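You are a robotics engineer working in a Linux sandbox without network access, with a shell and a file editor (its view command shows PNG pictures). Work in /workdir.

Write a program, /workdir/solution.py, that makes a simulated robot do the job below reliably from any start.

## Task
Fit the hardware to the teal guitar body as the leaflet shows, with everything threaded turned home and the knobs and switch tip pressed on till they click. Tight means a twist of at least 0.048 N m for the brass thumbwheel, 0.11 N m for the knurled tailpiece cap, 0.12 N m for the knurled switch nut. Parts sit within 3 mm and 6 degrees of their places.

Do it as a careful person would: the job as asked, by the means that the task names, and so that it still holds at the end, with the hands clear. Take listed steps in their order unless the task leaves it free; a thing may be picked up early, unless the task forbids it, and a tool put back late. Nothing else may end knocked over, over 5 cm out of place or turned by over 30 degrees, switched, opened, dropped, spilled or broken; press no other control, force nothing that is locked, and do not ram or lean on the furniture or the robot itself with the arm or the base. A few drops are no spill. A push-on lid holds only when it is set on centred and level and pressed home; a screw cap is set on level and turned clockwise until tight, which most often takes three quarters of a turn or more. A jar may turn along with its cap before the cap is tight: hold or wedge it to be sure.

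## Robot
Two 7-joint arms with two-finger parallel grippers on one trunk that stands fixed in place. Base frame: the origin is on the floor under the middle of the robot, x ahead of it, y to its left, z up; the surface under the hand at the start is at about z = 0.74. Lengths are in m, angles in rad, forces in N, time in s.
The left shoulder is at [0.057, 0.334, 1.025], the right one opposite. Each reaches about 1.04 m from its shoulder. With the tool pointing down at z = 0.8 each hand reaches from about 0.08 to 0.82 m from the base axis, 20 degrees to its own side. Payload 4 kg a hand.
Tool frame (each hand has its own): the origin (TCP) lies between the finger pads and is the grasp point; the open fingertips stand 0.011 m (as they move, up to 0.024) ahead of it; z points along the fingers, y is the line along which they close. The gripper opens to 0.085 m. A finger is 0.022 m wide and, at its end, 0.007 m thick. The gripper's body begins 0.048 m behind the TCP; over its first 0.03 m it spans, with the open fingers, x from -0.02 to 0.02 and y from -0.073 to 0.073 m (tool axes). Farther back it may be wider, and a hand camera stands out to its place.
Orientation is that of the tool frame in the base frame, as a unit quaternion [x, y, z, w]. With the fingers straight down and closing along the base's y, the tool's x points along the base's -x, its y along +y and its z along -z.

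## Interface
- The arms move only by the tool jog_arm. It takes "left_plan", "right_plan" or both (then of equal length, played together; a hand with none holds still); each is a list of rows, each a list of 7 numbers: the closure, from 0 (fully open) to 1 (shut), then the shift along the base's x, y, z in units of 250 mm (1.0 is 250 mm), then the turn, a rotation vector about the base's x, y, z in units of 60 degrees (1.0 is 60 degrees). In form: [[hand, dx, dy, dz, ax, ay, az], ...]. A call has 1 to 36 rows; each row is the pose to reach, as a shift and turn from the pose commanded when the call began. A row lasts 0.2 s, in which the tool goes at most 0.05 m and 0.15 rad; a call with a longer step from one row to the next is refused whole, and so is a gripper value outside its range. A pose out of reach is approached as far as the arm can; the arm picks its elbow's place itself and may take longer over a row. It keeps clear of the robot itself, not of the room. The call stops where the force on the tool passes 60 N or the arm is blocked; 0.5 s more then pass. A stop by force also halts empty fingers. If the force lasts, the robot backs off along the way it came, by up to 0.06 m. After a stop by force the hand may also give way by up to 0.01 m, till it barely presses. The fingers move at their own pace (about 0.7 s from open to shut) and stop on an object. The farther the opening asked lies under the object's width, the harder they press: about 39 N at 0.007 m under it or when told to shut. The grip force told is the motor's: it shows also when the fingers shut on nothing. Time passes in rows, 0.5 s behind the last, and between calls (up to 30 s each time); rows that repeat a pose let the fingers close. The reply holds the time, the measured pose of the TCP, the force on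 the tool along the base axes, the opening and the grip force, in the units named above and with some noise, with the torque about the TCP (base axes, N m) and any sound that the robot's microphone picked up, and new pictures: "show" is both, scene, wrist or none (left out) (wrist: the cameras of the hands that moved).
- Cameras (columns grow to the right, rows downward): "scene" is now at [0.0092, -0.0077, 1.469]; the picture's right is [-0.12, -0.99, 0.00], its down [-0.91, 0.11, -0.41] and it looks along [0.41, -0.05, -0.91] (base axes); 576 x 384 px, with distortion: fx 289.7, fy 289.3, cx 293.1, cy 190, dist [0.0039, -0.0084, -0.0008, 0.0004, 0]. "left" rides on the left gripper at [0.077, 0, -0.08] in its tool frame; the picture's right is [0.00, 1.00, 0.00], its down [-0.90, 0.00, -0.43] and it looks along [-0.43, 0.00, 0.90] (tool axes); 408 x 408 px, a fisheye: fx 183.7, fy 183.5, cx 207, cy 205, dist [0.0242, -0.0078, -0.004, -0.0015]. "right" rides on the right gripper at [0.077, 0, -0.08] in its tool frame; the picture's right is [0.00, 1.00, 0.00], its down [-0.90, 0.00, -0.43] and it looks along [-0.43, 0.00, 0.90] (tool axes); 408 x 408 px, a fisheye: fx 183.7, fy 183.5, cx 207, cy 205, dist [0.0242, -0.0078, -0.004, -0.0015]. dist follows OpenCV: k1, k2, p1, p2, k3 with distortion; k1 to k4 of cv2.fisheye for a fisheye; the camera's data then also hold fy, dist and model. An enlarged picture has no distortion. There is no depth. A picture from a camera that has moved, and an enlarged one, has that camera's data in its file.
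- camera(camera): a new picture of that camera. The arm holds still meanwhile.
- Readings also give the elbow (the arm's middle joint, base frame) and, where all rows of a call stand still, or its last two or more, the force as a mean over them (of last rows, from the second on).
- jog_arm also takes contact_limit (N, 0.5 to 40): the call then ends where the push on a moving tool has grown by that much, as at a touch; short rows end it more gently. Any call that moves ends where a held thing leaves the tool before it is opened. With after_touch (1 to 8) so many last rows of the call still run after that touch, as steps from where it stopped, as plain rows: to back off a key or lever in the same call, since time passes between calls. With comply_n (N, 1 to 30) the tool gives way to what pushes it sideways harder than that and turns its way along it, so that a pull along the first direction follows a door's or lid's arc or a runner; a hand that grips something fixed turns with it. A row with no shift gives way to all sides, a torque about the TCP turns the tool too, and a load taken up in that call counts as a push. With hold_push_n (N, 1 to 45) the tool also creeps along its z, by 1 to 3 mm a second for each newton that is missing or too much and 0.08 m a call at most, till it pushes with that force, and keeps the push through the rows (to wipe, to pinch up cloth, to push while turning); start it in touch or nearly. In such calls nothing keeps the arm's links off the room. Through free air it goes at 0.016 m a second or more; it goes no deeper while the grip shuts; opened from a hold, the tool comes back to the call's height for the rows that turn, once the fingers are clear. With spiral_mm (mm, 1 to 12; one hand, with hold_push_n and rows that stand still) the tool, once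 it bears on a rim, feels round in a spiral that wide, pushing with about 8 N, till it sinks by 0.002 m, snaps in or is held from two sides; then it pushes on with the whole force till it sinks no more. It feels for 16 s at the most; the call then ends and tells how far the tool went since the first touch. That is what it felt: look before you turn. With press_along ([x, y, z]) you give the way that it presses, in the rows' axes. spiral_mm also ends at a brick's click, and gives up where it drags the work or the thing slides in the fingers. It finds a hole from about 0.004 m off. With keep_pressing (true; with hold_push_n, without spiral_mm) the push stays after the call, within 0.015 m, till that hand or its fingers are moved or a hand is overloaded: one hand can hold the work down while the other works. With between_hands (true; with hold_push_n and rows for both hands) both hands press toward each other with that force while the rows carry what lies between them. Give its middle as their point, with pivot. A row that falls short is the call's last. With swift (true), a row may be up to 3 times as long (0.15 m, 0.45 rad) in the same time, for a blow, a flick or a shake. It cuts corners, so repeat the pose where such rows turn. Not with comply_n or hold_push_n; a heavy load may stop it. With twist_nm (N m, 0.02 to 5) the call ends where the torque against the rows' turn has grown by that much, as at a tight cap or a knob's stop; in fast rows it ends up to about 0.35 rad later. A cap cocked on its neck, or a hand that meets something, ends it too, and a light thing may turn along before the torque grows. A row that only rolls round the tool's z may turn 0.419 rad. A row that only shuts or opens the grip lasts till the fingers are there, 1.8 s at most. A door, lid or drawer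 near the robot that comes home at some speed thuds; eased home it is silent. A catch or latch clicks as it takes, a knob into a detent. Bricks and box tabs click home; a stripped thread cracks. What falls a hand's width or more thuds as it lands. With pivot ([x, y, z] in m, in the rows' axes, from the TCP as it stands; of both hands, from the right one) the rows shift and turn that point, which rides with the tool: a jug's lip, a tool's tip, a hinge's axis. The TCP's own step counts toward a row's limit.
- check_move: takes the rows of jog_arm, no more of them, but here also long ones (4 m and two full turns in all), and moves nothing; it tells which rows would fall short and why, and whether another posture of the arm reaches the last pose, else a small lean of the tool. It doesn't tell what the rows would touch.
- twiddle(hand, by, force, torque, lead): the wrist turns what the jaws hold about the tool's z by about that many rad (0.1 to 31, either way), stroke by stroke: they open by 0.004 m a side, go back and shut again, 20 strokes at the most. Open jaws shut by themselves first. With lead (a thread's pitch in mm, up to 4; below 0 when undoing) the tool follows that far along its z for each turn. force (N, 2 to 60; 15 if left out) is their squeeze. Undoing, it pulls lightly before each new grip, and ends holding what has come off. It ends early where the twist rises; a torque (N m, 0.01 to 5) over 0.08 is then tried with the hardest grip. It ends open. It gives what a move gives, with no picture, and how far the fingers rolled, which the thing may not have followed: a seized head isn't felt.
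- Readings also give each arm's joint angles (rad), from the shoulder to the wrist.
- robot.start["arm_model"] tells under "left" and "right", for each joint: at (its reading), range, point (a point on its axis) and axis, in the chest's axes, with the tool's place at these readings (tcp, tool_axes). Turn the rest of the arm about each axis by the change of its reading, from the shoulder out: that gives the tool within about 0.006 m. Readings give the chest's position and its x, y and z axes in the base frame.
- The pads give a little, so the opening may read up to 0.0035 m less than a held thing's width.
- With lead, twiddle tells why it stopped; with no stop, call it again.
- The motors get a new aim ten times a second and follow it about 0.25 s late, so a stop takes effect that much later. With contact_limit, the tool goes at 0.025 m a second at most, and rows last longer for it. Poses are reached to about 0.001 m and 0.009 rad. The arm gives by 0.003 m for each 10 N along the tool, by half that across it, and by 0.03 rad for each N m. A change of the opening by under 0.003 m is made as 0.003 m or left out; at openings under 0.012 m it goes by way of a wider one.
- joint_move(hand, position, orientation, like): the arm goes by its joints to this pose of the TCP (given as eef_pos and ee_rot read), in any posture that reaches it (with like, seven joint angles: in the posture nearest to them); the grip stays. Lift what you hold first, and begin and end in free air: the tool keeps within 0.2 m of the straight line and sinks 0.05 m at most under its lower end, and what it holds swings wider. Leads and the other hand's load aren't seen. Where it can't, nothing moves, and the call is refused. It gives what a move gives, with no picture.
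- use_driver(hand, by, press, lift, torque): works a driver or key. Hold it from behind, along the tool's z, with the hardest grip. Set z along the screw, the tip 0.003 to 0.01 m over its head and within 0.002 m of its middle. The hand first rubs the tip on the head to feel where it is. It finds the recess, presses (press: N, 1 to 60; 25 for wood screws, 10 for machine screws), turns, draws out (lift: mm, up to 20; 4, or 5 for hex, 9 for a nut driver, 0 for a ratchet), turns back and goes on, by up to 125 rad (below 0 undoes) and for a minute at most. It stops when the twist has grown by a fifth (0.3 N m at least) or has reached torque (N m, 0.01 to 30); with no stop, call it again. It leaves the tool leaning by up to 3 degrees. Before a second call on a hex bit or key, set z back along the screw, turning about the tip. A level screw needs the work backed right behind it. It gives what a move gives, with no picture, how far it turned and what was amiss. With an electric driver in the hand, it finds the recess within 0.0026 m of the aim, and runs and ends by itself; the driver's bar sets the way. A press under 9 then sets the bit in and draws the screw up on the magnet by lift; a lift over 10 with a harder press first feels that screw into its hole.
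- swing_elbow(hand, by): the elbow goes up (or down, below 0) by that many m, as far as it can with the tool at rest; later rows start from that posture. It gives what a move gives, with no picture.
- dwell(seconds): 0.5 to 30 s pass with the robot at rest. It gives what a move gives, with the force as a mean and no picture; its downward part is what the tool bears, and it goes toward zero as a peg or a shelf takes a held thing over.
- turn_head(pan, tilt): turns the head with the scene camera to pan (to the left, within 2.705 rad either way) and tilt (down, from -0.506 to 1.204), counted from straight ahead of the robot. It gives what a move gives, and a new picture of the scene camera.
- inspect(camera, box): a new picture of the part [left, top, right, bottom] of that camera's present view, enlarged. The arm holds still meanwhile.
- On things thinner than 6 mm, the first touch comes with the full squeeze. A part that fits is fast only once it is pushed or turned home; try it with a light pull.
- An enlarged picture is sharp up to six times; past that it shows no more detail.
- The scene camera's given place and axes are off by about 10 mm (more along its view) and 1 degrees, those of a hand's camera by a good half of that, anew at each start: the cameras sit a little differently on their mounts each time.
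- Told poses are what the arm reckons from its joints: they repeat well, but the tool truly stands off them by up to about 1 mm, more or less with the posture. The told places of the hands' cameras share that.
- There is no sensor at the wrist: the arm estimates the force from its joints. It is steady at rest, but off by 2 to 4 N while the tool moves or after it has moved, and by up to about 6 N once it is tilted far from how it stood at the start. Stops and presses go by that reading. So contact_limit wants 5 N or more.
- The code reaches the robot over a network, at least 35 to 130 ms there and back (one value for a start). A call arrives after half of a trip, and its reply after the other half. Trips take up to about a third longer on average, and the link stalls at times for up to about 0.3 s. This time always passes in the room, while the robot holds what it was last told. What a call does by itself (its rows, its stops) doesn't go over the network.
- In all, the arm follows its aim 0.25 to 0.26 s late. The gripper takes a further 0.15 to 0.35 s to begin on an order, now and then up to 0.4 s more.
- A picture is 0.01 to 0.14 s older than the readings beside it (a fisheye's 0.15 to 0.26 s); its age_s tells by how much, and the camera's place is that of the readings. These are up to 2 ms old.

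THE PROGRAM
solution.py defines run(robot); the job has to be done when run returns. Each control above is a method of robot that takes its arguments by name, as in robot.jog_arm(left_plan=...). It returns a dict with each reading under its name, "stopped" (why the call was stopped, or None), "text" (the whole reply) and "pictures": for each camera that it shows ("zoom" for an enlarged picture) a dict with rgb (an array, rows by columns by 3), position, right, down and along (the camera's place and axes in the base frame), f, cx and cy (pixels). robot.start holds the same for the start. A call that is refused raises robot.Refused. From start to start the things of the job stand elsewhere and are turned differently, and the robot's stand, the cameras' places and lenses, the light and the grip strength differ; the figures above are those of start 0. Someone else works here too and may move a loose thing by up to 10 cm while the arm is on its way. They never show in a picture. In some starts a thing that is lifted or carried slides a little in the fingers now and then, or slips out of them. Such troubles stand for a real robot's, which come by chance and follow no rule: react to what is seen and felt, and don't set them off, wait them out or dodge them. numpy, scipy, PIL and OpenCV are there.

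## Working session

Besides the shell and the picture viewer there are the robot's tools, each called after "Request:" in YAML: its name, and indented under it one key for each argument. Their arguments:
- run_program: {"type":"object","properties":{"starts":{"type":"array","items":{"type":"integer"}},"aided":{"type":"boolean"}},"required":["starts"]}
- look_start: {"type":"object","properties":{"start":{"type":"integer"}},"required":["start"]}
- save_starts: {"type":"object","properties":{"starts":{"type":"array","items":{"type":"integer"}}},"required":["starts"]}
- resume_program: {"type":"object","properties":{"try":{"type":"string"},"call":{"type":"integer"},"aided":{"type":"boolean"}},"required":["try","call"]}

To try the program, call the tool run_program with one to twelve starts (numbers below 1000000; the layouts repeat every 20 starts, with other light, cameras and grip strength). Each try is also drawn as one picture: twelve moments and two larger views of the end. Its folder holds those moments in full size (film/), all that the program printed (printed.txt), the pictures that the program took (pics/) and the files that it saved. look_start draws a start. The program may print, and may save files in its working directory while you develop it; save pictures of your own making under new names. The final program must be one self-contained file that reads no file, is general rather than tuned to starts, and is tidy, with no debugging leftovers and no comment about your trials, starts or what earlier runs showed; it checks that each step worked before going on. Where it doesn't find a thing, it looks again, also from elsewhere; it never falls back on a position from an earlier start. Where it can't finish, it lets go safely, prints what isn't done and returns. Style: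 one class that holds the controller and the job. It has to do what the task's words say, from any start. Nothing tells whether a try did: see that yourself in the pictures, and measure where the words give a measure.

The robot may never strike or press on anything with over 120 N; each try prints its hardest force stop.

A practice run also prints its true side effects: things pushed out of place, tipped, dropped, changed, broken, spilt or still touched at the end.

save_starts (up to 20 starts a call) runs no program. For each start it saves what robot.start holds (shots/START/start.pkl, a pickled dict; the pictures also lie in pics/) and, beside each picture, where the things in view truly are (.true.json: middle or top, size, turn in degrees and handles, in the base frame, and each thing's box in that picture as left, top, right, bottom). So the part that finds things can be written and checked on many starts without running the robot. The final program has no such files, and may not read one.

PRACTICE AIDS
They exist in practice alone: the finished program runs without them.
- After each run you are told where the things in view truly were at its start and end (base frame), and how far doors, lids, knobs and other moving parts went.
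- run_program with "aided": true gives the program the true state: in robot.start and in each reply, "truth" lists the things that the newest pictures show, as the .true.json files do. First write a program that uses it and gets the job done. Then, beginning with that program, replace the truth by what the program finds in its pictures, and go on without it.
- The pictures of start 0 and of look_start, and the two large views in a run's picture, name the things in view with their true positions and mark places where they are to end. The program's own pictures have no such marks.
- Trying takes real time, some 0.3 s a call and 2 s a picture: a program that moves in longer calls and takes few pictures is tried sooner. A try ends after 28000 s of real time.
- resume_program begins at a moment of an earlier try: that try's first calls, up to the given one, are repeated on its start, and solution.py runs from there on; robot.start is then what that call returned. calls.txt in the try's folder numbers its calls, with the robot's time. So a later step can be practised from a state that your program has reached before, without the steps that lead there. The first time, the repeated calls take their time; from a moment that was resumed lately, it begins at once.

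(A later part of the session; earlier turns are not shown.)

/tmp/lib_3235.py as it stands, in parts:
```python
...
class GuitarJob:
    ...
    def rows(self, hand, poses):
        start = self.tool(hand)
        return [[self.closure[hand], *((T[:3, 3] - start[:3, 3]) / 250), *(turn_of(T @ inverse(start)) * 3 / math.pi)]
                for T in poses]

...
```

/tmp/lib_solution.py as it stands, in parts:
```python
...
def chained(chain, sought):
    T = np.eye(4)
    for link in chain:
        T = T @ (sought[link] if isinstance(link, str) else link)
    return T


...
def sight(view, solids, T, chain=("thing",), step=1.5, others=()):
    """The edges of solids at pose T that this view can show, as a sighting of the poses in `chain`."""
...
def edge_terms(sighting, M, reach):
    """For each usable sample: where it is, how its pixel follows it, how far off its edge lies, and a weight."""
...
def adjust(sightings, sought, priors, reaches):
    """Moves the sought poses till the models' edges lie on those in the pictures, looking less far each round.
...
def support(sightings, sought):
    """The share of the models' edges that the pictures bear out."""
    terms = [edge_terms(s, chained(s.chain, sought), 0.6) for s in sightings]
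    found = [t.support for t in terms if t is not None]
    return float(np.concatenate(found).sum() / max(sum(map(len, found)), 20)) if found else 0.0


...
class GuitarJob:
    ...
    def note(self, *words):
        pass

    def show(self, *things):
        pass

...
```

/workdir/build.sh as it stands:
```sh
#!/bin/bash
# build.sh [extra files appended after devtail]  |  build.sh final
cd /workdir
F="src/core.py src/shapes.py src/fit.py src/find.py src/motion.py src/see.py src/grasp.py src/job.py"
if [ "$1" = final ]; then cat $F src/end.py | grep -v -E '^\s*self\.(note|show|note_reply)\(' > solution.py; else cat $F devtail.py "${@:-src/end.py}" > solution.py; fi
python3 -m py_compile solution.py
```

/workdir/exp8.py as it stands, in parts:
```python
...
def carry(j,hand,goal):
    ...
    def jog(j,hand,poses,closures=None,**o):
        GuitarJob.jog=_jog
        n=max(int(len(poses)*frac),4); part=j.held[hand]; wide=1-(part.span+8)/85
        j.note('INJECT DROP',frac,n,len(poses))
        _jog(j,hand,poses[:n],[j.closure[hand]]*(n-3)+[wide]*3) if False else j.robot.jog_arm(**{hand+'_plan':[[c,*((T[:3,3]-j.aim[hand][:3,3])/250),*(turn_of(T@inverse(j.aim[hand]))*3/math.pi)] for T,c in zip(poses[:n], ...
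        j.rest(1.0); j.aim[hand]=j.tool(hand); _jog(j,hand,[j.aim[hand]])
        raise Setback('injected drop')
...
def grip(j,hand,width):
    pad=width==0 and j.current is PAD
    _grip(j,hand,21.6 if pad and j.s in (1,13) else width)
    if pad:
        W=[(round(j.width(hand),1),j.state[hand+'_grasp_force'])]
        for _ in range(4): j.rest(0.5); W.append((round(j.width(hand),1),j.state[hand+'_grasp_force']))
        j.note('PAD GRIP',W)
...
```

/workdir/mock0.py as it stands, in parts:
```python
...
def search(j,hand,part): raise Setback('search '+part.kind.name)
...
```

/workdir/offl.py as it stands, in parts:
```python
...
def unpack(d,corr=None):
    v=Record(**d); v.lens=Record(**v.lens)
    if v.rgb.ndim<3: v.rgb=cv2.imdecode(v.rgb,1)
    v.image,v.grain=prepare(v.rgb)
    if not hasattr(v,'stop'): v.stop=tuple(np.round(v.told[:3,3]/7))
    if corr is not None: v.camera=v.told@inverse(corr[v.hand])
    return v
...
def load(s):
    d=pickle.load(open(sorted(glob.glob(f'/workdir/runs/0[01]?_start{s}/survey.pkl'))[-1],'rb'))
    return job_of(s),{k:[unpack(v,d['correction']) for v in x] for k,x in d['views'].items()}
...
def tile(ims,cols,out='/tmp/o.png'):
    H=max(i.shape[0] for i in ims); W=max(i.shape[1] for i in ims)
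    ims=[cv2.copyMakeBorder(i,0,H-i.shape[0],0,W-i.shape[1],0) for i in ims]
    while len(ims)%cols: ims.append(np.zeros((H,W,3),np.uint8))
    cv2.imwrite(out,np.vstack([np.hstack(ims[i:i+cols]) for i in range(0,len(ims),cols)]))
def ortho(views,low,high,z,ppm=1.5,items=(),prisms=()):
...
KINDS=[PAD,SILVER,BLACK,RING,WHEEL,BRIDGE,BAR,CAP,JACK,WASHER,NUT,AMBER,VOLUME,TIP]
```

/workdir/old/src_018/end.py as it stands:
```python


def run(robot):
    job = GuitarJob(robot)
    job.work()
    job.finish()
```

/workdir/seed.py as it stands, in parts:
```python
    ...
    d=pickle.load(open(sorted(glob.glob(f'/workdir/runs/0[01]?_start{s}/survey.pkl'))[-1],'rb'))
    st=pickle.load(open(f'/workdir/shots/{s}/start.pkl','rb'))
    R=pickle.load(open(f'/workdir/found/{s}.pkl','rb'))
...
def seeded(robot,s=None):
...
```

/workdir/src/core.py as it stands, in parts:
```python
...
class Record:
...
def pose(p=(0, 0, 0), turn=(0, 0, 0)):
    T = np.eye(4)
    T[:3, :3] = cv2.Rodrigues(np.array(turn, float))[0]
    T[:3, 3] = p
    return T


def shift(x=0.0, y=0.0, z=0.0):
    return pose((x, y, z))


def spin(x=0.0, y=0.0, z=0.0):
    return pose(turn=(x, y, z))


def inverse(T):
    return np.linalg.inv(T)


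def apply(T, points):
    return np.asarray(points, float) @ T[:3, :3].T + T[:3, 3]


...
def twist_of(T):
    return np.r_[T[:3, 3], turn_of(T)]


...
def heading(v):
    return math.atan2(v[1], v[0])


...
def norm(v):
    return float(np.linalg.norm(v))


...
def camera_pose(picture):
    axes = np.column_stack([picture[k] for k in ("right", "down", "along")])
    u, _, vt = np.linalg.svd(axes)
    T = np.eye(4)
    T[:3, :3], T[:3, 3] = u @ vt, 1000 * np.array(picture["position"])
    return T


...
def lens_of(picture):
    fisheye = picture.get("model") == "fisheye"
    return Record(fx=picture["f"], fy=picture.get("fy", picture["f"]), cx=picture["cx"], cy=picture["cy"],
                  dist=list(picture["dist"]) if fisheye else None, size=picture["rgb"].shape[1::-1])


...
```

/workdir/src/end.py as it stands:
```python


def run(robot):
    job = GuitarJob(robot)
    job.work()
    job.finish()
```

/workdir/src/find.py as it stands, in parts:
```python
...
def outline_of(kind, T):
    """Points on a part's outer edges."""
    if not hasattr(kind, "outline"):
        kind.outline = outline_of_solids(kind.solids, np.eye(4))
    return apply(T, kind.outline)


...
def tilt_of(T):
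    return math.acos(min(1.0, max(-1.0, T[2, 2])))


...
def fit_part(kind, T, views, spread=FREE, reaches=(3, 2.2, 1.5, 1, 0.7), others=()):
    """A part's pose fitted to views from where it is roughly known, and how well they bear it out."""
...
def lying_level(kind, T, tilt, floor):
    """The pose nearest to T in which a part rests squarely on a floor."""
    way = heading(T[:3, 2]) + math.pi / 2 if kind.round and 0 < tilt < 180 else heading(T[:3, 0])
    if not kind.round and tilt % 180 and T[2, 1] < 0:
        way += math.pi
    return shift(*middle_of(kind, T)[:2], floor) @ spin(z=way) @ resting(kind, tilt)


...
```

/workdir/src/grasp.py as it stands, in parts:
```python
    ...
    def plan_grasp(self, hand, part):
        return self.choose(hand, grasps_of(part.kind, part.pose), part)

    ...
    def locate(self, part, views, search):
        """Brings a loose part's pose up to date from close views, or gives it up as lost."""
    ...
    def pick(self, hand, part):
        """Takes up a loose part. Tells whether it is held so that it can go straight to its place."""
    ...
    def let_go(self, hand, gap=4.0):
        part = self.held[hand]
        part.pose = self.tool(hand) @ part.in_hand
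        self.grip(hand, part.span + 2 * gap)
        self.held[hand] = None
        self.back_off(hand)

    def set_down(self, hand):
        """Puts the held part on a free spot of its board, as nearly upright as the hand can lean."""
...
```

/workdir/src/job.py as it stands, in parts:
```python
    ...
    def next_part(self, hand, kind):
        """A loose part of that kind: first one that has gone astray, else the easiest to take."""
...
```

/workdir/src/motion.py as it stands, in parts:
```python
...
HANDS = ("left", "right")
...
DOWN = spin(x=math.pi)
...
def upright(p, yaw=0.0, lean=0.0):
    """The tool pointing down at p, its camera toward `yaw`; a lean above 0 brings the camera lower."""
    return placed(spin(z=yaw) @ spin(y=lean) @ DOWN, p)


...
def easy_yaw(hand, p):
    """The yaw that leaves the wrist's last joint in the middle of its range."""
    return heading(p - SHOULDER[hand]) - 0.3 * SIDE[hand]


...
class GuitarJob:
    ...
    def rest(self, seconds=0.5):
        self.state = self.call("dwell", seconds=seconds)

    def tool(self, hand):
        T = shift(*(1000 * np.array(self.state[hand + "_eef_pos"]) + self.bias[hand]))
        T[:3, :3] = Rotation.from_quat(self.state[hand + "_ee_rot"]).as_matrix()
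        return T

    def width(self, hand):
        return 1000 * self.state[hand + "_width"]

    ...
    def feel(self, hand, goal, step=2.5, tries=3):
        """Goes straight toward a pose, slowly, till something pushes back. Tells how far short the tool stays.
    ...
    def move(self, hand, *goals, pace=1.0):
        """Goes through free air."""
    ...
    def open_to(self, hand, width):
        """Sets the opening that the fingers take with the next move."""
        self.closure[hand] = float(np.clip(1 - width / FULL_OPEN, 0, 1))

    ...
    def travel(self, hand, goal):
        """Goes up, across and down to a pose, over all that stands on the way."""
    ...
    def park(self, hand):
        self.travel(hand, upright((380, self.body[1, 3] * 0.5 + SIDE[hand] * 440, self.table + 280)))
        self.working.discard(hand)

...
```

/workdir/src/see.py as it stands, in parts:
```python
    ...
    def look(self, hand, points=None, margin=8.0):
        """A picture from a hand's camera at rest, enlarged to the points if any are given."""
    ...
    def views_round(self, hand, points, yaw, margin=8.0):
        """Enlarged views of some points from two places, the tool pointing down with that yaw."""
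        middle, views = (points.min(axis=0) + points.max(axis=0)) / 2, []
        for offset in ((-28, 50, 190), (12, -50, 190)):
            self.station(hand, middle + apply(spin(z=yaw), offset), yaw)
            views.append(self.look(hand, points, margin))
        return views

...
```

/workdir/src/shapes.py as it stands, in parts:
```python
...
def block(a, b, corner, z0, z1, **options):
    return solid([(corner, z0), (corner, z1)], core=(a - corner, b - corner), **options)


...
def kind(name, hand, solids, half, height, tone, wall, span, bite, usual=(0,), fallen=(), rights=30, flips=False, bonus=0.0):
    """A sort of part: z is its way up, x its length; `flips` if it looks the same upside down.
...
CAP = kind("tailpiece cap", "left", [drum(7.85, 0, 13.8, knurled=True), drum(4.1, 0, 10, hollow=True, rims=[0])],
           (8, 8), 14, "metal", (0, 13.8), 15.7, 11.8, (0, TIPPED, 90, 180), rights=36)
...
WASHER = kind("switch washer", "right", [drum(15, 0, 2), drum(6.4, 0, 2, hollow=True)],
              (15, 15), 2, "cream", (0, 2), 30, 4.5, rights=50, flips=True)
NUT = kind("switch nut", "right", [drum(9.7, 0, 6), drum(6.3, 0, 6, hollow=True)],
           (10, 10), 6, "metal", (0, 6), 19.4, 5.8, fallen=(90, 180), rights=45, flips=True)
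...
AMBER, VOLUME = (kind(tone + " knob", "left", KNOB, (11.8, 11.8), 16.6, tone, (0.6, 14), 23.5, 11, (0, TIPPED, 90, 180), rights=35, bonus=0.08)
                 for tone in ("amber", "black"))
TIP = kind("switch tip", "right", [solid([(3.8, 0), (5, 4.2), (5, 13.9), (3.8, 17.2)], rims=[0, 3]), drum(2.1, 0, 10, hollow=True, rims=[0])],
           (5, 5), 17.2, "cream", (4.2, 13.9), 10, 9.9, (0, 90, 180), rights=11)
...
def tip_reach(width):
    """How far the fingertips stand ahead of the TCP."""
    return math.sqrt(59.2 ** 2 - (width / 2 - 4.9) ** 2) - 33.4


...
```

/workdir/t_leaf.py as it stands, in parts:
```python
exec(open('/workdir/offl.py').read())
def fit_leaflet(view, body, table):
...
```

```bash
cd /workdir && cat > exp9.py <<'EOF'
# (preload, pitch, along, widths, roll)
V={0:[(0.3,0,0,[27],0),(0.3,0,0,[34,31,28],0),(4,0,0,[27],0),(10,0,0,[27],0),(10,0,0,[0],0),(20,0,0,[27],0),(-0.5,0,0,[27],0)],
   1:[(1,20,8,[27],0),(6,20,8,[27],0),(1,-20,-8,[27],0),(1,-40,-9,[27],0),(6,-40,-9,[27],0),(6,-40,-9,[0],0),(1,0,8,[27],0)],
   3:[(1,0,0,[29],0),(5,0,0,[29],0),(1,0,0,[27],4),(8,0,0,[27],4),(3,0,0,[32,29,26,23],0),(15,0,0,[32,29,26,23],0),(15,0,0,[0],0)]}
def run(robot):
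    j=seeded(robot); j.park('left'); h='right'
    p=j.next_part(h,WASHER); j.pick(h,p); j.set_down(h)
    r=robot.check_move(right_plan=[[0,0,0,0.2,0,0,0],[0,3,0,0,0,0,0],[0,0,0,0,0,-1.5,0]]); print({k:v for k,v in r.items() if k!='pictures'})
    r=robot.check_move(right_plan=[[0,0,0,0.2,0,0,0]]); print(r['text'])
    for n,(pre,pitch,along,widths,roll) in enumerate(V[j.s]):
        j.note('=====',pre,pitch,along,widths,roll)
        yaw=easy_yaw(h,p.pose[:3,3]); j.open_to(h,37)
        try: j.locate(p,j.views_round(h,outline_of(p.kind,p.pose),yaw,12),9)
        except Setback: j.search(h,p)
        floor=j.table+8
        tips=shift(*p.pose[:2,3],floor)@spin(z=yaw)@shift(x=-along*math.cos(math.radians(pitch)))@spin(y=math.radians(pitch))@spin(x=math.radians(roll))@shift(z=tip_reach(30))@DOWN
        low=min(apply(tips,[(x,y,tip_reach(30)-(1.4 if abs(x)>7 else 0)) for x in (-9.6,-6,6,9.6) for y in (-21,21)])[:,2])
        tips=shift(z=floor-low)@tips
        j.travel(h,shift(z=12)@tips); j.move(h,shift(z=3)@tips,pace=0.2)
        log=[]
        for z in (0.5,-pre):
            j.jog(h,[shift(z=z)@tips]*3); log.append((z,round(j.tool(h)[2,3]-tips[2,3],2),j.state[h+'_ft_force'][2]))
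        for w in widths:
            j.grip(h,w); log.append(('w',w,round(j.width(h),1),j.state[h+'_grasp_force'],round(j.tool(h)[2,3]-tips[2,3],2),j.state[h+'_ft_force'][2]))
        j.show('low',[j.look(h,outline_of(p.kind,p.pose),14)],[])
        st=j.jog(h,[shift(z=z)@tips for z in np.linspace(-pre,10,8)]); log.append(('up',st,round(j.width(h),1),j.state[h+'_grasp_force']))
        j.show('up',[j.look(h,outline_of(p.kind,shift(z=5)@p.pose),14)],[])
        if j.width(h)>26 and j.state[h+'_grasp_force']>1:
            j.grip(h,0); log.append(('shut',round(j.width(h),1)))
        print((pre,pitch,along,widths,roll),log)
        j.aim[h]=j.tool(h); j.move(h,shift(z=1.5)@tips,pace=0.2); j.grip(h,38); j.move(h,shift(z=30)@tips)
EOF
./build.sh /tmp/seed.py exp9.py
```

```text
(no output)
```

Request:
run_program:
  starts: [0,1,3]

```text
start 0: the program ran to its end; ended at 178 s after 155 calls; force stops 0; side effects: none; picture: runs/020_start0/film.png
truly, at the start (base frame, m): teal guitar body middle [0.465, -0.015, 0.774], turned -90.0 degrees; grey foam pad middle [0.405, -0.308, 0.754], turned 0.0 degrees; silver neck pickup middle [0.486, -0.323, 0.762], turned 0.0 degrees; cream pickup ring middle [0.61, -0.304, 0.752], turned 163.0 degrees; grey foam pad middle [0.386, -0.475, 0.751], turned 126.0 degrees; black bridge pickup middle [0.483, -0.492, 0.754], turned 99.0 degrees; cream pickup ring middle [0.589, -0.452, 0.752], turned -140.0 degrees; saddle bridge middle [0.505, 0.36, 0.754], turned 0.0 degrees; tailpiece bar middle [0.607, 0.379, 0.755], turned 92.0 degrees; round jack plate middle [0.599, 0.271, 0.761], turned 66.0 degrees; cream switch washer middle [0.335, -0.29, 0.756], turned 180.0 degrees; brass thumbwheel middle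 [0.43, 0.405, 0.757], turned 180.0 degrees; knurled tailpiece cap middle [0.488, 0.234, 0.755], turned -131.0 degrees; brass thumbwheel middle [0.43, 0.355, 0.757], turned 180.0 degrees; knurled tailpiece cap middle [0.474, 0.301, 0.755], turned -26.0 degrees; black volume knob middle [0.556, 0.439, 0.753], turned -9.0 degrees
truly, at the end (base frame, m): teal guitar body middle [0.465, -0.015, 0.774], turned -90.0 degrees; grey foam pad middle [0.405, -0.308, 0.754], turned 0.0 degrees; silver neck pickup middle [0.486, -0.323, 0.762], turned 0.0 degrees; cream pickup ring middle [0.61, -0.304, 0.752], turned 163.0 degrees; grey foam pad middle [0.386, -0.475, 0.751], turned 125.0 degrees; black bridge pickup middle [0.483, -0.492, 0.754], turned 99.0 degrees; cream pickup ring middle [0.589, -0.452, 0.752], turned -140.0 degrees; saddle bridge middle [0.505, 0.36, 0.754], turned 0.0 degrees; tailpiece bar middle [0.607, 0.379, 0.755], turned 92.0 degrees; round jack plate middle [0.599, 0.271, 0.761], turned 66.0 degrees; cream switch washer middle [0.455, -0.422, 0.749], turned 136.0 degrees; brass thumbwheel middle [0.43, 0.405, 0.757], turned 180.0 degrees; knurled tailpiece cap middle [0.488, 0.234, 0.755], turned -131.0 degrees; brass thumbwheel middle [0.43, 0.355, 0.757], turned 180.0 degrees; knurled tailpiece cap middle [0.474, 0.301, 0.755], turned -26.0 degrees; black volume knob middle [0.556, 0.439, 0.753], turned -9.0 degrees
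{'stopped': None, 'text': 'right hand would fall short: row 2, 3 (row 2: joint 4 at its end (1 is at the shoulder); short by 0.437 m and 0.0 rad; another posture of the arm reaches the last pose)', 'right hand would fall short': 'row 2, 3 (row 2: joint 4 at its end (1 is at the shoulder); short by 0.437 m and 0.0 rad; another posture of the arm reaches the last pose)'}
every row is in reach
(0.3, 0, 0, [27], 0) [(0.5, np.float64(0.54), 0.0), (-0.3, np.float64(-0.46), 0.6), ('w', 27, 27.1, 0.0, np.float64(1.34), 3.8), ('up', None, 27.1, 0.1)]
(0.3, 0, 0, [34, 31, 28], 0) [(0.5, np.float64(0.46), 0.4), (-0.3, np.float64(-0.64), -0.9), ('w', 34, 34.3, 0.0, np.float64(-0.54), -0.9), ('w', 31, 31.2, 0.1, np.float64(-0.44), -1.4), ('w', 28, 26.4, 1.2, np.float64(1.46), 4.4), ('up', None, 26.4, 0.0)]
(4, 0, 0, [27], 0) [(0.5, np.float64(0.8), 1.3), (-4, np.float64(-0.6), 6.4), ('w', 27, 25.7, 2.9, np.float64(1.9), 11.3), ('up', 'stopped in row 6 (right hand): the held thing left the tool; the commanded pose is now the measured one', 28.1, 0.3)]
(10, 0, 0, [27], 0) [(0.5, np.float64(0.38), 1.0), (-10, np.float64(-1.12), 20.7), ('w', 27, 27.6, 6.3, np.float64(-0.02), 21.1), ('up', 'stopped in row 7 (right hand): the held thing left the tool; the commanded pose is now the measured one', 26.4, 0.0)]
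(10, 0, 0, [0], 0) [(0.5, np.float64(0.43), -0.3), (-10, np.float64(-1.27), 19.5), ('w', 0, 0.0, 29.4, np.float64(1.73), 24.3), ('up', 'stopped in row 8 (right hand): the held thing left the tool; the commanded pose is now the measured one', 0.0, 31.2)]
(20, 0, 0, [27], 0) [(0.5, np.float64(0.3), -0.7), (-20, np.float64(-1.4), 41.2), ('w', 27, 30.5, 15.3, np.float64(-0.4), 43.4), ('up', 'stopped in row 8 (right hand): the held thing left the tool; the commanded pose is now the measured one', 26.4, 0.1)]
(-0.5, 0, 0, [27], 0) [(0.5, np.float64(0.55), 0.8), (0.5, np.float64(0.65), 0.9), ('w', 27, 27.1, 0.0, np.float64(1.55), 2.2), ('up', None, 27.1, 0.0)]

start 1: the program crashed; ended at 95 s after 84 calls; force stops 0; side effects: none; picture: runs/020_start1/film.png
truly, at the start (base frame, m): teal guitar body middle [0.465, 0.142, 0.774], turned -89.0 degrees; grey foam pad middle [0.405, -0.158, 0.754], turned 0.0 degrees; silver neck pickup middle [0.49, -0.158, 0.762], turned 0.0 degrees; cream pickup ring middle [0.578, -0.155, 0.752], turned 0.0 degrees; grey foam pad middle [0.343, -0.309, 0.754], turned 110.0 degrees; black bridge pickup middle [0.49, -0.262, 0.762], turned 0.0 degrees; cream pickup ring middle [0.577, -0.279, 0.752], turned 35.0 degrees; saddle bridge middle [0.505, 0.51, 0.754], turned 0.0 degrees; tailpiece bar middle [0.607, 0.487, 0.755], turned 177.0 degrees; round jack plate middle [0.683, 0.432, 0.753], turned 134.0 degrees; cream switch washer middle [0.335, -0.14, 0.756], turned -180.0 degrees; brass thumbwheel middle [0.43, 0.555, 0.757], turned 180.0 degrees; knurled tailpiece cap middle [0.405, 0.447, 0.755], turned -144.0 degrees; brass thumbwheel middle [0.43, 0.505, 0.757], turned -180.0 degrees; knurled tailpiece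 cap middle [0.48, 0.438, 0.755], turned 177.0 degrees; black volume knob middle [0.396, 0.577, 0.756], turned -2.0 degrees
truly, at the end (base frame, m): teal guitar body middle [0.465, 0.142, 0.774], turned -89.0 degrees; grey foam pad middle [0.405, -0.158, 0.754], turned 0.0 degrees; silver neck pickup middle [0.49, -0.158, 0.762], turned 0.0 degrees; cream pickup ring middle [0.578, -0.155, 0.752], turned 0.0 degrees; grey foam pad middle [0.343, -0.309, 0.754], turned 110.0 degrees; black bridge pickup middle [0.49, -0.262, 0.762], turned 0.0 degrees; cream pickup ring middle [0.577, -0.279, 0.752], turned 35.0 degrees; saddle bridge middle [0.505, 0.51, 0.754], turned 0.0 degrees; tailpiece bar middle [0.607, 0.487, 0.755], turned 177.0 degrees; round jack plate middle [0.683, 0.432, 0.753], turned 134.0 degrees; cream switch washer middle [0.377, -0.232, 0.749], turned 164.0 degrees; brass thumbwheel middle [0.43, 0.555, 0.757], turned 180.0 degrees; knurled tailpiece cap middle [0.405, 0.447, 0.755], turned -144.0 degrees; brass thumbwheel middle [0.43, 0.505, 0.757], turned -180.0 degrees; knurled tailpiece cap middle [0.48, 0.438, 0.755], turned 177.0 degrees; black volume knob middle [0.396, 0.577, 0.756], turned -2.0 degrees
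{'stopped': None, 'text': 'right hand would fall short: row 2, 3 (row 2: joint 4 at its end (1 is at the shoulder); short by 0.348 m and 0.0 rad; no clear posture reaches the last pose from here; it does with the tool turned by [0.0, 0.07, -0.244] rad about the base axes)', 'right hand would fall short': 'row 2, 3 (row 2: joint 4 at its end (1 is at the shoulder); short by 0.348 m and 0.0 rad; no clear posture reaches the last pose from here; it does with the tool turned by [0.0, 0.07, -0.244] rad about the base axes)'}
every row is in reach
(1, 20, 8, [27], 0) [(0.5, np.float64(0.3), 1.8), (-1, np.float64(0.3), 4.4), ('w', 27, 27.5, 3.2, np.float64(1.1), 5.7), ('up', 'stopped in row 6 (right hand): the held thing left the tool; the commanded pose is now the measured one', 26.4, 0.1)]
(6, 20, 8, [27], 0) [(0.5, np.float64(0.96), 2.2), (-6, np.float64(0.26), 17.3), ('w', 27, 28.8, 3.6, np.float64(1.16), 18.1), ('up', 'stopped in row 6 (right hand): the held thing left the tool; the commanded pose is now the measured one', 24.9, 0.1)]
(1, -20, -8, [27], 0) [(0.5, np.float64(0.69), -1.9), (-1, np.float64(0.19), 2.5), ('w', 27, 27.5, 2.2, np.float64(1.79), 6.3), ('up', 'stopped in row 7 (right hand): the held thing left the tool; the commanded pose is now the measured one', 26.4, 0.1)]
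Traceback (most recent call last):
  File "solution.py", line 1960, in run
    j.travel(h,shift(z=12)@tips); j.move(h,shift(z=3)@tips,pace=0.2)
    ~~~~~~~~^^^^^^^^^^^^^^^^^^^^
  File "solution.py", line 1102, in travel
    self.move(hand, *(within_reach(hand, shift(z=rise) @ T) for T in ends), goal)
    ~~~~~~~~~^^^^^^^^^^^^^^^^^^^^^^^^^^^^^^^^^^^^^^^^^^^^^^^^^^^^^^^^^^^^^^^^^^^^
  File "solution.py", line 1043, in move
    raise Setback(f"the {hand} arm fell {off:.0f} mm short")
<run_path>.Setback: the right arm fell 97 mm short

start 3: the program ran to its end; ended at 185 s after 159 calls; force stops 0; side effects: none; picture: runs/020_start3/film.png
truly, at the start (base frame, m): teal guitar body middle [0.504, 0.088, 0.774], turned -90.0 degrees; grey foam pad middle [0.455, -0.208, 0.754], turned 0.0 degrees; silver neck pickup middle [0.515, -0.191, 0.762], turned 166.0 degrees; cream pickup ring middle [0.608, -0.227, 0.752], turned -5.0 degrees; grey foam pad middle [0.422, -0.352, 0.754], turned -70.0 degrees; black bridge pickup middle [0.54, -0.411, 0.754], turned 178.0 degrees; cream pickup ring middle [0.649, -0.367, 0.749], turned 104.0 degrees; saddle bridge middle [0.564, 0.487, 0.754], turned -170.0 degrees; tailpiece bar middle [0.653, 0.422, 0.755], turned 154.0 degrees; round jack plate middle [0.59, 0.365, 0.761], turned 180.0 degrees; cream switch washer middle [0.385, -0.19, 0.756], turned 180.0 degrees; brass thumbwheel middle [0.48, 0.505, 0.757], turned 180.0 degrees; knurled tailpiece cap middle [0.455, 0.392, 0.755], turned -14.0 degrees; brass thumbwheel middle [0.48, 0.455, 0.757], turned 180.0 degrees; knurled tailpiece cap middle [0.54, 0.375, 0.755], turned 166.0 degrees; black volume knob middle [0.409, 0.538, 0.753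], turned 38.0 degrees
truly, at the end (base frame, m): teal guitar body middle [0.504, 0.088, 0.774], turned -90.0 degrees; grey foam pad middle [0.457, -0.203, 0.754], turned -1.0 degrees; silver neck pickup middle [0.517, -0.188, 0.762], turned 166.0 degrees; cream pickup ring middle [0.61, -0.225, 0.752], turned -6.0 degrees; grey foam pad middle [0.422, -0.347, 0.754], turned -71.0 degrees; black bridge pickup middle [0.54, -0.411, 0.754], turned 178.0 degrees; cream pickup ring middle [0.649, -0.367, 0.749], turned 104.0 degrees; saddle bridge middle [0.564, 0.487, 0.754], turned -170.0 degrees; tailpiece bar middle [0.653, 0.422, 0.755], turned 154.0 degrees; round jack plate middle [0.59, 0.365, 0.761], turned 180.0 degrees; cream switch washer middle [0.508, -0.303, 0.749], turned 150.0 degrees; brass thumbwheel middle [0.48, 0.505, 0.757], turned 180.0 degrees; knurled tailpiece cap middle [0.455, 0.392, 0.755], turned -14.0 degrees; brass thumbwheel middle [0.48, 0.455, 0.757], turned 180.0 degrees; knurled tailpiece cap middle [0.54, 0.375, 0.755], turned 166.0 degrees; black volume knob middle [0.409, 0.538, 0.753], turned 38.0 degrees
{'stopped': None, 'text': 'right hand would fall short: row 2, 3 (row 2: joint 4 at its end (1 is at the shoulder); short by 0.472 m and 0.0 rad; another posture of the arm reaches the last pose)', 'right hand would fall short': 'row 2, 3 (row 2: joint 4 at its end (1 is at the shoulder); short by 0.472 m and 0.0 rad; another posture of the arm reaches the last pose)'}
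every row is in reach
(1, 0, 0, [29], 0) [(0.5, np.float64(0.61), 0.4), (-1, np.float64(-0.59), 0.2), ('w', 29, 29.6, 0.4, np.float64(-0.19), 2.0), ('up', None, 29.2, 0.0)]
(5, 0, 0, [29], 0) [(0.5, np.float64(0.69), -1.6), (-5, np.float64(-0.91), 7.8), ('w', 29, 27.2, 2.7, np.float64(1.49), 11.8), ('up', None, 30.4, 0.2)]
(1, 0, 0, [27], 4) [(0.5, np.float64(0.72), -0.9), (-1, np.float64(-0.48), -1.3), ('w', 27, 27.2, 0.2, np.float64(-0.38), -1.4), ('up', None, 27.2, 0.1)]
(8, 0, 0, [27], 4) [(0.5, np.float64(0.74), -0.4), (-8, np.float64(-1.76), 11.3), ('w', 27, 27.5, 1.0, np.float64(-0.66), 12.2), ('up', None, 27.2, 0.1)]
(3, 0, 0, [32, 29, 26, 23], 0) [(0.5, np.float64(1.0), -0.5), (-3, np.float64(-1.1), 1.8), ('w', 32, 30.8, 0.0, np.float64(-0.7), 3.1), ('w', 29, 28.4, 1.2, np.float64(0.4), 7.1), ('w', 26, 26.0, 2.6, np.float64(1.6), 9.4), ('w', 23, 23.6, 1.5, np.float64(1.8), 8.2), ('up', 'stopped in row 6 (right hand): the held thing left the tool; the commanded pose is now the measured one', 23.1, 0.0)]
(15, 0, 0, [32, 29, 26, 23], 0) [(0.5, np.float64(0.29), -0.7), (-15, np.float64(-1.71), 25.7), ('w', 32, 31.6, 4.1, np.float64(-0.91), 27.4), ('w', 29, 31.3, 8.7, np.float64(-0.81), 27.0), ('w', 26, 28.4, 10.9, np.float64(-0.31), 28.7), ('w', 23, 25.2, 9.8, np.float64(1.39), 30.7), ('up', 'stopped in row 8 (right hand): the held thing left the tool; the commanded pose is now the measured one', 23.1, 0.1)]
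(15, 0, 0, [0], 0) [(0.5, np.float64(1.25), 0.3), (-15, np.float64(-1.35), 24.6), ('w', 0, 6.8, 7.9, np.float64(1.95), 32.3), ('up', 'stopped in row 8 (right hand): the held thing left the tool; the commanded pose is now the measured one', 0.0, 13.7)]
```

```bash
cd /workdir
cat > t_pol.py <<'EOF'
exec(open('offl.py').read()); import re
def evidence(kind,T,views,reaches=(1.2,0.7)):
    T,_=fit_part(kind,T,views,(1,1,1,0.05,0.05,0.05),(1.5,1,0.7))
    seen=[sight(v,kind.solids,T,step=1.2) for v in views]; tot=hole=n=0
    for s in seen:
        t=edge_terms(s,chained(s.chain,{'thing':T}),0.6)
        if t is None: continue
        h=(np.hypot(*s.points[t.usable][:,:2].T)<kind.solids[-1].r[0]+0.1)&(s.points[t.usable][:,2]<0.1)
        tot+=(t.support-0.5).sum(); hole+=(t.support[h]-0.5).sum(); n+=h.sum()
    return np.array([tot,hole,n])
K={k.name:k for k in KINDS}; rows=[]
for f in sorted(glob.glob('runs/01[789]_start*/log.txt'))[int(sys.argv[1])::2]:
    k=None
    for l in open(f):
        if m:=re.search(r'examined (.*?) \[.*fit ([\d.]+)',l): k=K[m[1]]; ft=float(m[2])
        if (m:=re.search(r'-> (\d+_(examine|hover))',l)) and k in (CAP,AMBER,VOLUME,TIP) and ft>0.6:
            d=pickle.load(open(f[:-7]+m[1]+'.pkl','rb')); views=[unpack(v) for v in d['views']]; T=d['poses'][0]
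            a,b=evidence(k,T,views),evidence(k,T@shift(z=k.height)@spin(x=math.pi),views)
            rows.append((k.name,m[2],round(math.degrees(tilt_of(T))),a,b,f[5:-8]+'/'+m[1]))
pickle.dump(rows,open(f'/tmp/pol{sys.argv[1]}.pkl','wb'))
EOF
python3 t_pol.py 0 & python3 t_pol.py 1; wait; python3 - <<'EOF'
import pickle,numpy as np,collections
np.set_printoptions(precision=1,suppress=True)
R=sum((pickle.load(open(f'/tmp/pol{i}.pkl','rb')) for i in (0,1)),[])
D=collections.defaultdict(list)
for k,w,t,a,b,f in R:
    if t<45: D[k,w].append((*(b-a)[:2],f))
for k,v in D.items():
    v.sort(); a=np.array([x[:2] for x in v]); print(k,len(v),'tot',np.percentile(a[:,0],[0,50,90,100]),'hole',np.percentile(a[:,1],[0,50,90,100]),[(round(x[0]),round(x[1]),x[2]) for x in v if x[0]>0 or x[1]>0][:6])
for k,w,t,a,b,f in sorted(R,key=lambda r:(r[0],r[5])):
    if t>=45: print(k[-4:],t,(b-a)[:2],int(a[2]),int(b[2]),f[1:].replace('start',''))
EOF
```

```text
('amber knob', 'examine') 36 tot [-108.4  -94.9  -74.6  -55.7] hole [-15.2 -14.  -12.8 -12. ] []
('amber knob', 'hover') 36 tot [-73.  -37.2 -32.2 -28.3] hole [-7.8 -5.4 -4.  -2.8] []
('black knob', 'examine') 37 tot [-121.2  -97.6  -77.   -65.6] hole [-15.  -14.  -12.2 -11.3] []
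('black knob', 'hover') 36 tot [-70.2 -38.6 -28.7 -24.7] hole [-7.7 -5.3 -3.9 -3.2] []
('tailpiece cap', 'examine') 36 tot [-18.8 -17.1 -15.   11. ] hole [-18.6 -17.3 -14.9  11. ] [(10, 10, '019_start2/056_examine'), (10, 10, '019_start2/051_examine'), (11, 11, '019_start2/046_examine')]
('tailpiece cap', 'hover') 31 tot [-9.6 -6.6 -4.6  9.8] hole [-9.6 -6.6 -4.6  9.6] [(10, 10, '019_start2/052_hover'), (10, 10, '019_start2/047_hover'), (10, 10, '019_start2/057_hover')]
('switch tip', 'examine') 30 tot [-17.5 -12.3  -7.1   8.5] hole [-10.3  -8.7  -6.7  11.5] [(-5, 4, '018_start31/169_examine'), (1, 1, '018_start31/155_examine'), (8, 12, '018_start31/162_examine')]
('switch tip', 'hover') 30 tot [-4.9 -3.  -0.1  9.1] hole [-4.6 -2.9 -0.4  5.7] [(4, 4, '018_start31/156_hover'), (6, 5, '018_start31/170_hover'), (9, 6, '018_start31/163_hover')]
knob 90 [-8.9  8.7] 0 28 18_29/120_examine
knob 90 [-59.2  -4.6] 0 16 18_29/121_hover
knob 180 [-140.2  -14.7] 32 0 19_14/018_examine
knob 180 [-54.9  -7.6] 16 0 19_14/019_hover
knob 90 [-52.9  -0.8] 14 14 19_14/020_examine
knob 90 [-59.7  -6.3] 0 16 19_14/021_hover
knob 90 [-30.9  -2.7] 14 14 17_15/000_examine
knob 90 [-51.9  -5.1] 0 16 17_15/001_hover
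knob 90 [-40.5   2.1] 14 14 19_12/014_examine
knob 90 [-67.9  -5.3] 0 16 19_12/015_hover
 tip 90 [-0.9 -0.4] 15 10 17_2/000_examine
 tip 90 [-6.4 -4.3] 0 12 17_2/001_hover
 tip 90 [-0.8  0. ] 15 10 18_22/120_examine
 tip 90 [-6.2 -4.1] 0 12 18_22/121_hover
 tip 76 [4.1 3.8] 0 22 18_31/158_examine
 tip 76 [2.3 1.7] 12 0 18_31/159_hover
 tip 90 [2.8 1.2] 15 10 18_31/160_examine
 tip 90 [6.6 5.4] 0 12 18_31/161_hover
 tip 90 [-2.  -0.1] 15 10 18_31/172_examine
 tip 90 [-6.7 -6. ] 12 0 18_31/173_hover
 tip 90 [0.7 1.7] 15 10 18_31/174_examine
 tip 90 [-5. -4.] 0 12 18_31/175_hover
 tip 90 [-1.7 -1.1] 15 10 19_2/000_examine
 tip 90 [-5.8 -4.3] 0 12 19_2/001_hover
 tip 90 [-1.8 -0.8] 10 10 19_3/014_examine
 tip 90 [-2.3 -1.5] 12 0 19_3/015_hover
 tip 90 [-0.1  0.7] 15 10 19_3/016_examine
 tip 90 [-5.7 -4.1] 0 12 19_3/017_hover
 tip 90 [-2.7 -1.6] 10 10 19_3/021_examine
 tip 90 [-5.2 -3.2] 0 12 19_3/022_hover
 tip 90 [ 0.  -0.1] 15 10 19_3/026_examine
 tip 90 [-4.7 -3.3] 0 12 19_3/027_hover
 cap 90 [-14.9 -14.6] 20 19 17_16/000_examine
 cap 90 [4.1 5.1] 16 16 17_16/002_examine
 cap 90 [-8.3 -8.3] 0 20 17_16/003_hover
 cap 90 [-13.7 -14.4] 20 19 17_2/002_examine
 cap 90 [5.1 3.8] 17 16 17_2/004_examine
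 cap 90 [-6.4 -6.9] 0 20 17_2/005_hover
 cap 90 [-0.5  1.1] 20 16 17_4/000_examine
 cap 90 [-8.9 -5.7] 0 20 17_4/001_hover
 cap 90 [-10.1 -10.2] 20 18 17_7/003_examine
 cap 90 [1.4 2.1] 17 16 17_7/005_examine
 cap 90 [-6.6 -6.1] 0 20 17_7/006_hover
 cap 91 [-2.1 -0.7] 18 16 17_9/000_examine
 cap 90 [-9.6 -8.8] 0 20 17_9/001_hover
 cap 90 [-14.6 -15.5] 20 18 18_22/068_examine
 cap 90 [4.9 5.1] 17 16 18_22/070_examine
 cap 90 [-6.2 -6.4] 0 20 18_22/071_hover
 cap 90 [-0.9 -0.8] 18 16 18_24/069_examine
 cap 90 [-8.  -6.7] 0 20 18_24/070_hover
 cap 90 [-14.6 -17.4] 20 18 18_27/086_examine
 cap 90 [-0.4  0.4] 18 16 18_27/088_examine
 cap 90 [-5. -5.] 0 20 18_27/089_hover
 cap 90 [-1.8 -1.2] 16 17 18_29/072_examine
 cap 90 [-7.6 -7.8] 0 20 18_29/073_hover
 cap 90 [-6.8 -7. ] 16 18 18_29/076_examine
 cap 90 [-7.7 -7.8] 0 20 18_29/077_hover
 cap 90 [-16.3 -15.1] 20 17 18_29/081_examine
 cap 90 [-7.6 -7.5] 20 0 18_29/082_hover
 cap 90 [ -8.9 -10.7] 18 18 18_29/083_examine
 cap 90 [-8.5 -7.8] 0 20 18_29/084_hover
 cap 90 [-11.3  -9.5] 18 18 19_2/017_examine
 cap 90 [-7.1 -7. ] 0 20 19_2/018_hover
 cap 90 [-2.1 -1.8] 16 17 19_2/037_examine
 cap 90 [4.6 4.4] 0 20 19_2/038_hover
 cap 90 [11.8 13.6] 18 20 19_2/040_examine
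 cap 90 [3.7 3.8] 0 20 19_2/041_hover
 cap 90 [12.6 13.1] 18 18 19_2/043_examine
 cap 90 [9.7 9.7] 0 20 19_2/044_hover
```

```bash
cd /workdir && sed -i 's/k in (CAP,AMBER,VOLUME,TIP) and/k in (BRIDGE,SILVER,BLACK,JACK) and m[2]=="hover" and/' t_pol.py && (python3 t_pol.py 0 & python3 t_pol.py 1; wait); python3 - <<'EOF'
import pickle,numpy as np,collections
np.set_printoptions(precision=1,suppress=True)
R=sum((pickle.load(open(f'/tmp/pol{i}.pkl','rb')) for i in (0,1)),[])
D=collections.defaultdict(list)
for k,w,t,a,b,f in R: D[k,round(t/45)].append((round((b-a)[0]),f))
for k,v in D.items(): v.sort(); print(k,[x[0] for x in v],v[-1][1])
EOF
grep -h -E "left the tool|slipped|slid" runs/018_*/log.txt | grep -v "in hand" | wc -l; for f in runs/01[4-9]_start*/log.txt; do awk -v f=$f '/=====/{k=$0} /INJECT/{inj=1} /gripped/{g=$1} /left the tool/{print substr(f,6,11), g, $1, substr(k,index(k,"=====")+6,22)}' $f; done 2>/dev/null | head -40
```

```text
('jack plate', 0) [-165, -156, -154, -152, -150, -148, -148, -147, -146, -145, -145, -144, -144, -142, -141, -140, -138, -71] 017_start18/009_hover
('silver pickup', 0) [-66, -59, -56, -55, -54, -54, -54, -53, -53, -53, -53, -52, -50, -47, -47, -47] 019_start1/014_hover
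('black pickup', 0) [-248, -240, -236, -228, -226, -214, -206, -203, -199, -198, -196, -194, -191, -188, -187, -178, -167] 018_start21/026_hover
('saddle bridge', 0) [-100, -89, -72, -71, -71, -67, -66, -65, -59, -55, -50, -39, -37, -37, -33, -22] 019_start11/032_hover
('jack plate', 2) [-150, -143, -139, -119, -119] 018_start27/100_hover
('black pickup', 1) [-179] 019_start17/016_hover
53
014_start1/ [315s [323s tailpiece
018_start20  [120s foam pad 0
018_start20 [120s [146s foam pad 0
018_start20 [217s [218s foam pad 1
018_start20 [217s [218s foam pad 1
018_start20 [286s [293s black pickup 2
018_start20 [286s [293s black pickup 2
018_start20 [935s [939s thumbwheel 6
018_start20 [935s [939s thumbwheel 6
018_start21  [130s foam pad 0
018_start21 [130s [132s foam pad 0
018_start21 [130s [132s foam pad 0
018_start21 [161s [198s foam pad 1
018_start21 [222s [251s foam pad 1
018_start21 [251s [252s foam pad 1
018_start21 [251s [252s foam pad 1
018_start25 [122s [123s foam pad 0
018_start25 [122s [123s foam pad 0
018_start25 [185s [188s foam pad 1
018_start25 [185s [188s foam pad 1
018_start25 [980s [982s saddle bridge 9
018_start25 [980s [982s saddle bridge 9
018_start26 [126s [152s foam pad 0
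018_start26 [152s [188s foam pad 1
018_start26 [188s [189s foam pad 1
018_start26 [188s [189s foam pad 1
018_start26 [188s [218s foam pad 1
018_start27 [219s [222s foam pad 1
018_start27 [219s [222s foam pad 1
018_start27 [681s [682s tailpiece 8
018_start27 [681s [682s tailpiece 8
018_start27 [1083s [1084s jack plate 12
018_start27 [1083s [1084s jack plate 12
018_start28 [954s [967s jack plate 12
018_start29 [620s [623s saddle bridge 9
018_start29 [620s [623s saddle bridge 9
018_start29 [849s [850s tailpiece cap 11
018_start29 [849s [850s tailpiece cap 11
018_start29 [1359s [1362s amber knob 16
018_start29 [1359s [1362s amber knob 16
```

```bash
cd /workdir && cat > /tmp/t.py <<'EOF'
exec(open('/workdir/offl.py').read())
ims=[]
for s in (0,5,6,12):
    st=pickle.load(open(f'shots/{s}/start.pkl','rb')); V=[]
    for h in HANDS:
        p=st['pictures'][h]; V.append(Record(rgb=p['rgb'],lens=lens_of(p),camera=camera_pose(p)))
    im=ortho(V[1:],(-100,-1000),(1200,500),740,0.4)
    for x in range(0,1200,100): cv2.putText(im,str(x),(0,int((1200-x)*.4)),0,0.35,(0,0,255)); cv2.line(im,(25,int((1200-x)*.4)),(35,int((1200-x)*.4)),(0,0,255))
    for y in range(-900,500,200): cv2.putText(im,str(y),(int((500-y)*.4),10),0,0.35,(0,0,255))
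    ims.append(im)
tile(ims,2)
EOF
python3 /tmp/t.py
```

```text
(no output)
```

View /tmp/o.png

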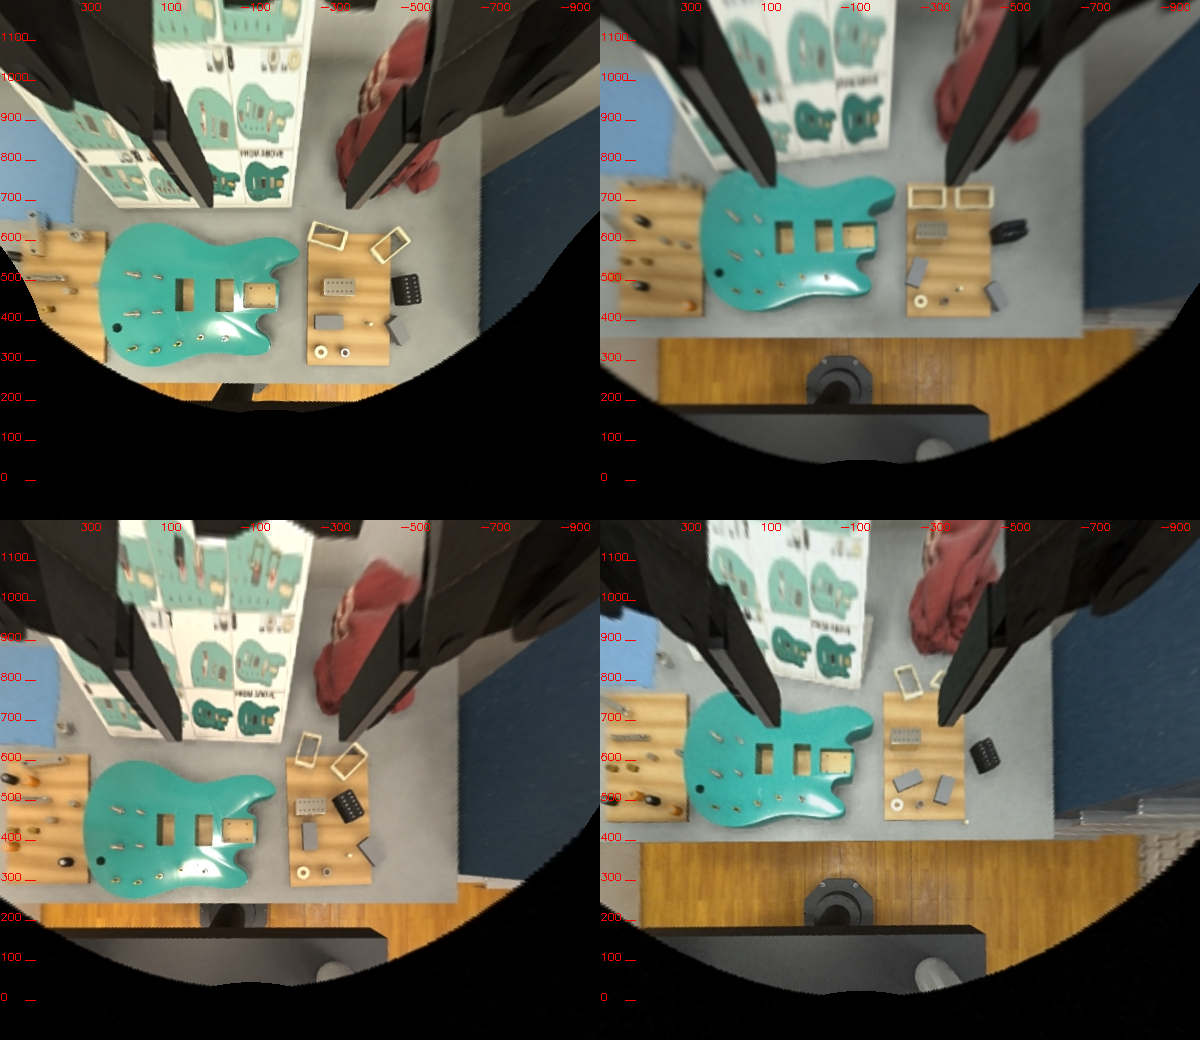

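```bash
cd /workdir && cat > exp10.py <<'EOF'
# (inset, gap, squeeze, press)
V={0:[(6,0.8,0,2),(4.5,0.8,0,2),(3,0.8,0,2),(2,0.8,0,2),(1,0.8,0,2)],
   5:[(6,0.8,26,4),(4.5,0.8,26,4),(3,0.8,26,4),(2,0.8,26,4),(1,0.8,26,4)],
   12:[(3,2.0,0,1),(3,0.3,0,1),(-5,0,0,1)]}
def run(robot):
    j=seeded(robot); j.park('left'); h='right'
    for q in j.parts:
        if q.kind is NUT: q.misses=0
    p=j.next_part(h,NUT); j.pick(h,p); j.set_down(h)
    p=j.next_part(h,WASHER); j.pick(h,p)
    B=j.boards[h]; floor=j.table+8
    # front edge of the board, right of the stands
    E=B@shift(-160,-62,8)@spin(z=math.pi)   # x outward
    yaw=heading(E[:3,0])+math.pi
    tool=upright((0,0,0),yaw); tool=shift(*(apply(E,(-20,0,0))-(tool@p.in_hand)[:3,3]))@shift(z=2.5)@tool
    j.carry(h,shift(z=10)@tool); j.move(h,tool,pace=0.1); j.let_go(h); p.pose=lying_level(WASHER,p.pose,0,floor)
    for inset,gap,squeeze,press in V[j.s]:
        j.note('=====',inset,gap,squeeze,press); log=[]
        def see():
            j.open_to(h,40)
            try: views=j.views_round(h,outline_of(p.kind,p.pose),yaw,16); j.locate(p,views,9)
            except Setback: j.search(h,p); views=j.views_round(h,outline_of(p.kind,p.pose),yaw,16); j.locate(p,views,9)
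            line=[block(20,60,0.5,-1,0,at=(-20,0),rims=[1],sides=False)]
            seen=[sight(v,line,E,step=1.0,others=[(WASHER.solids,p.pose)]) for v in views]
            for s in seen: k=s.points[:,0]>-0.1; s.points,s.tangents=s.points[k],s.tangents[k]
            f=adjust(seen,{'thing':E},{'thing':(E,[3,1e-3,0.3,1e-5,1e-5,0.02])},(3,2,1,0.7))
            j.show('edge',views,[(line,f['thing'])])
            at=apply(inverse(f['thing']),p.pose[:3,3]); log.append(('edge',round(twist_of(inverse(E)@f['thing'])[0],2),round(support(seen,f),2),'washer',at.round(2).tolist(),round(math.degrees(tilt_of(p.pose)))))
            return f['thing'],at
        F,at=see()
        j.open_to(h,12); top=upright((*p.pose[:2,3],floor+2+tip_reach(12)),yaw)
        j.travel(h,shift(z=8)@top); j.move(h,shift(z=-1-press)@top,pace=0.08); log.append(('press',j.state[h+'_ft_force'][2]))
        j.aim[h]=shift(z=-1-press)@top
        d=F[:3,0]*(-inset-at[0]); j.jog(h,[shift(*(d*s))@j.aim[h] for s in np.linspace(0,1,int(norm(d)/3)+3)]); log.append(('moved',(j.tool(h)[:3,3]-top[:3,3]-d).round(1).tolist()))
        j.move(h,shift(z=25)@j.aim[h],pace=0.15); p.pose=shift(*d)@p.pose
        F,at=see()
        if inset<0:
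            g=j.plan_grasp(h,p); log.append(g and (g.cost,g.direct)); j.pick(h,p); log.append(j.width(h)); print(log); break
        goal=upright(apply(F,(11+gap,at[1],-6+tip_reach(30))),yaw); j.open_to(h,38)
        j.travel(h,shift(z=14)@goal); j.move(h,shift(z=8)@goal,pace=0.2); short=j.feel(h,goal,2,1); log.append(('short',round(short,1),apply(inverse(F),j.tool(h)[:3,3]).round(1).tolist()))
        j.grip(h,squeeze); log.append(('grip',round(j.width(h),1),j.state[h+'_grasp_force']))
        j.show('low',[j.look(h,outline_of(p.kind,p.pose),14)],[])
        j.jog(h,[shift(z=z)@goal for z in np.linspace(0,12,6)]); j.rest(3); log.append(('up',round(j.width(h),1),j.state[h+'_grasp_force']))
        j.show('up',[j.look(h,outline_of(p.kind,shift(z=12)@p.pose),14)],[])
        print((inset,gap,squeeze,press),log)
        j.aim[h]=j.tool(h); back=shift(*(F[:3,0]*-26))@goal; held=j.width(h)>27
        if held: j.move(h,shift(z=12)@back,shift(z=6.5)@back,pace=0.2); p.pose=shift(*(F[:3,0]*-26))@p.pose
        j.grip(h,38); j.move(h,shift(z=30)@j.aim[h])
EOF
./build.sh /tmp/seed.py exp10.py
```

```text
(no output)
```

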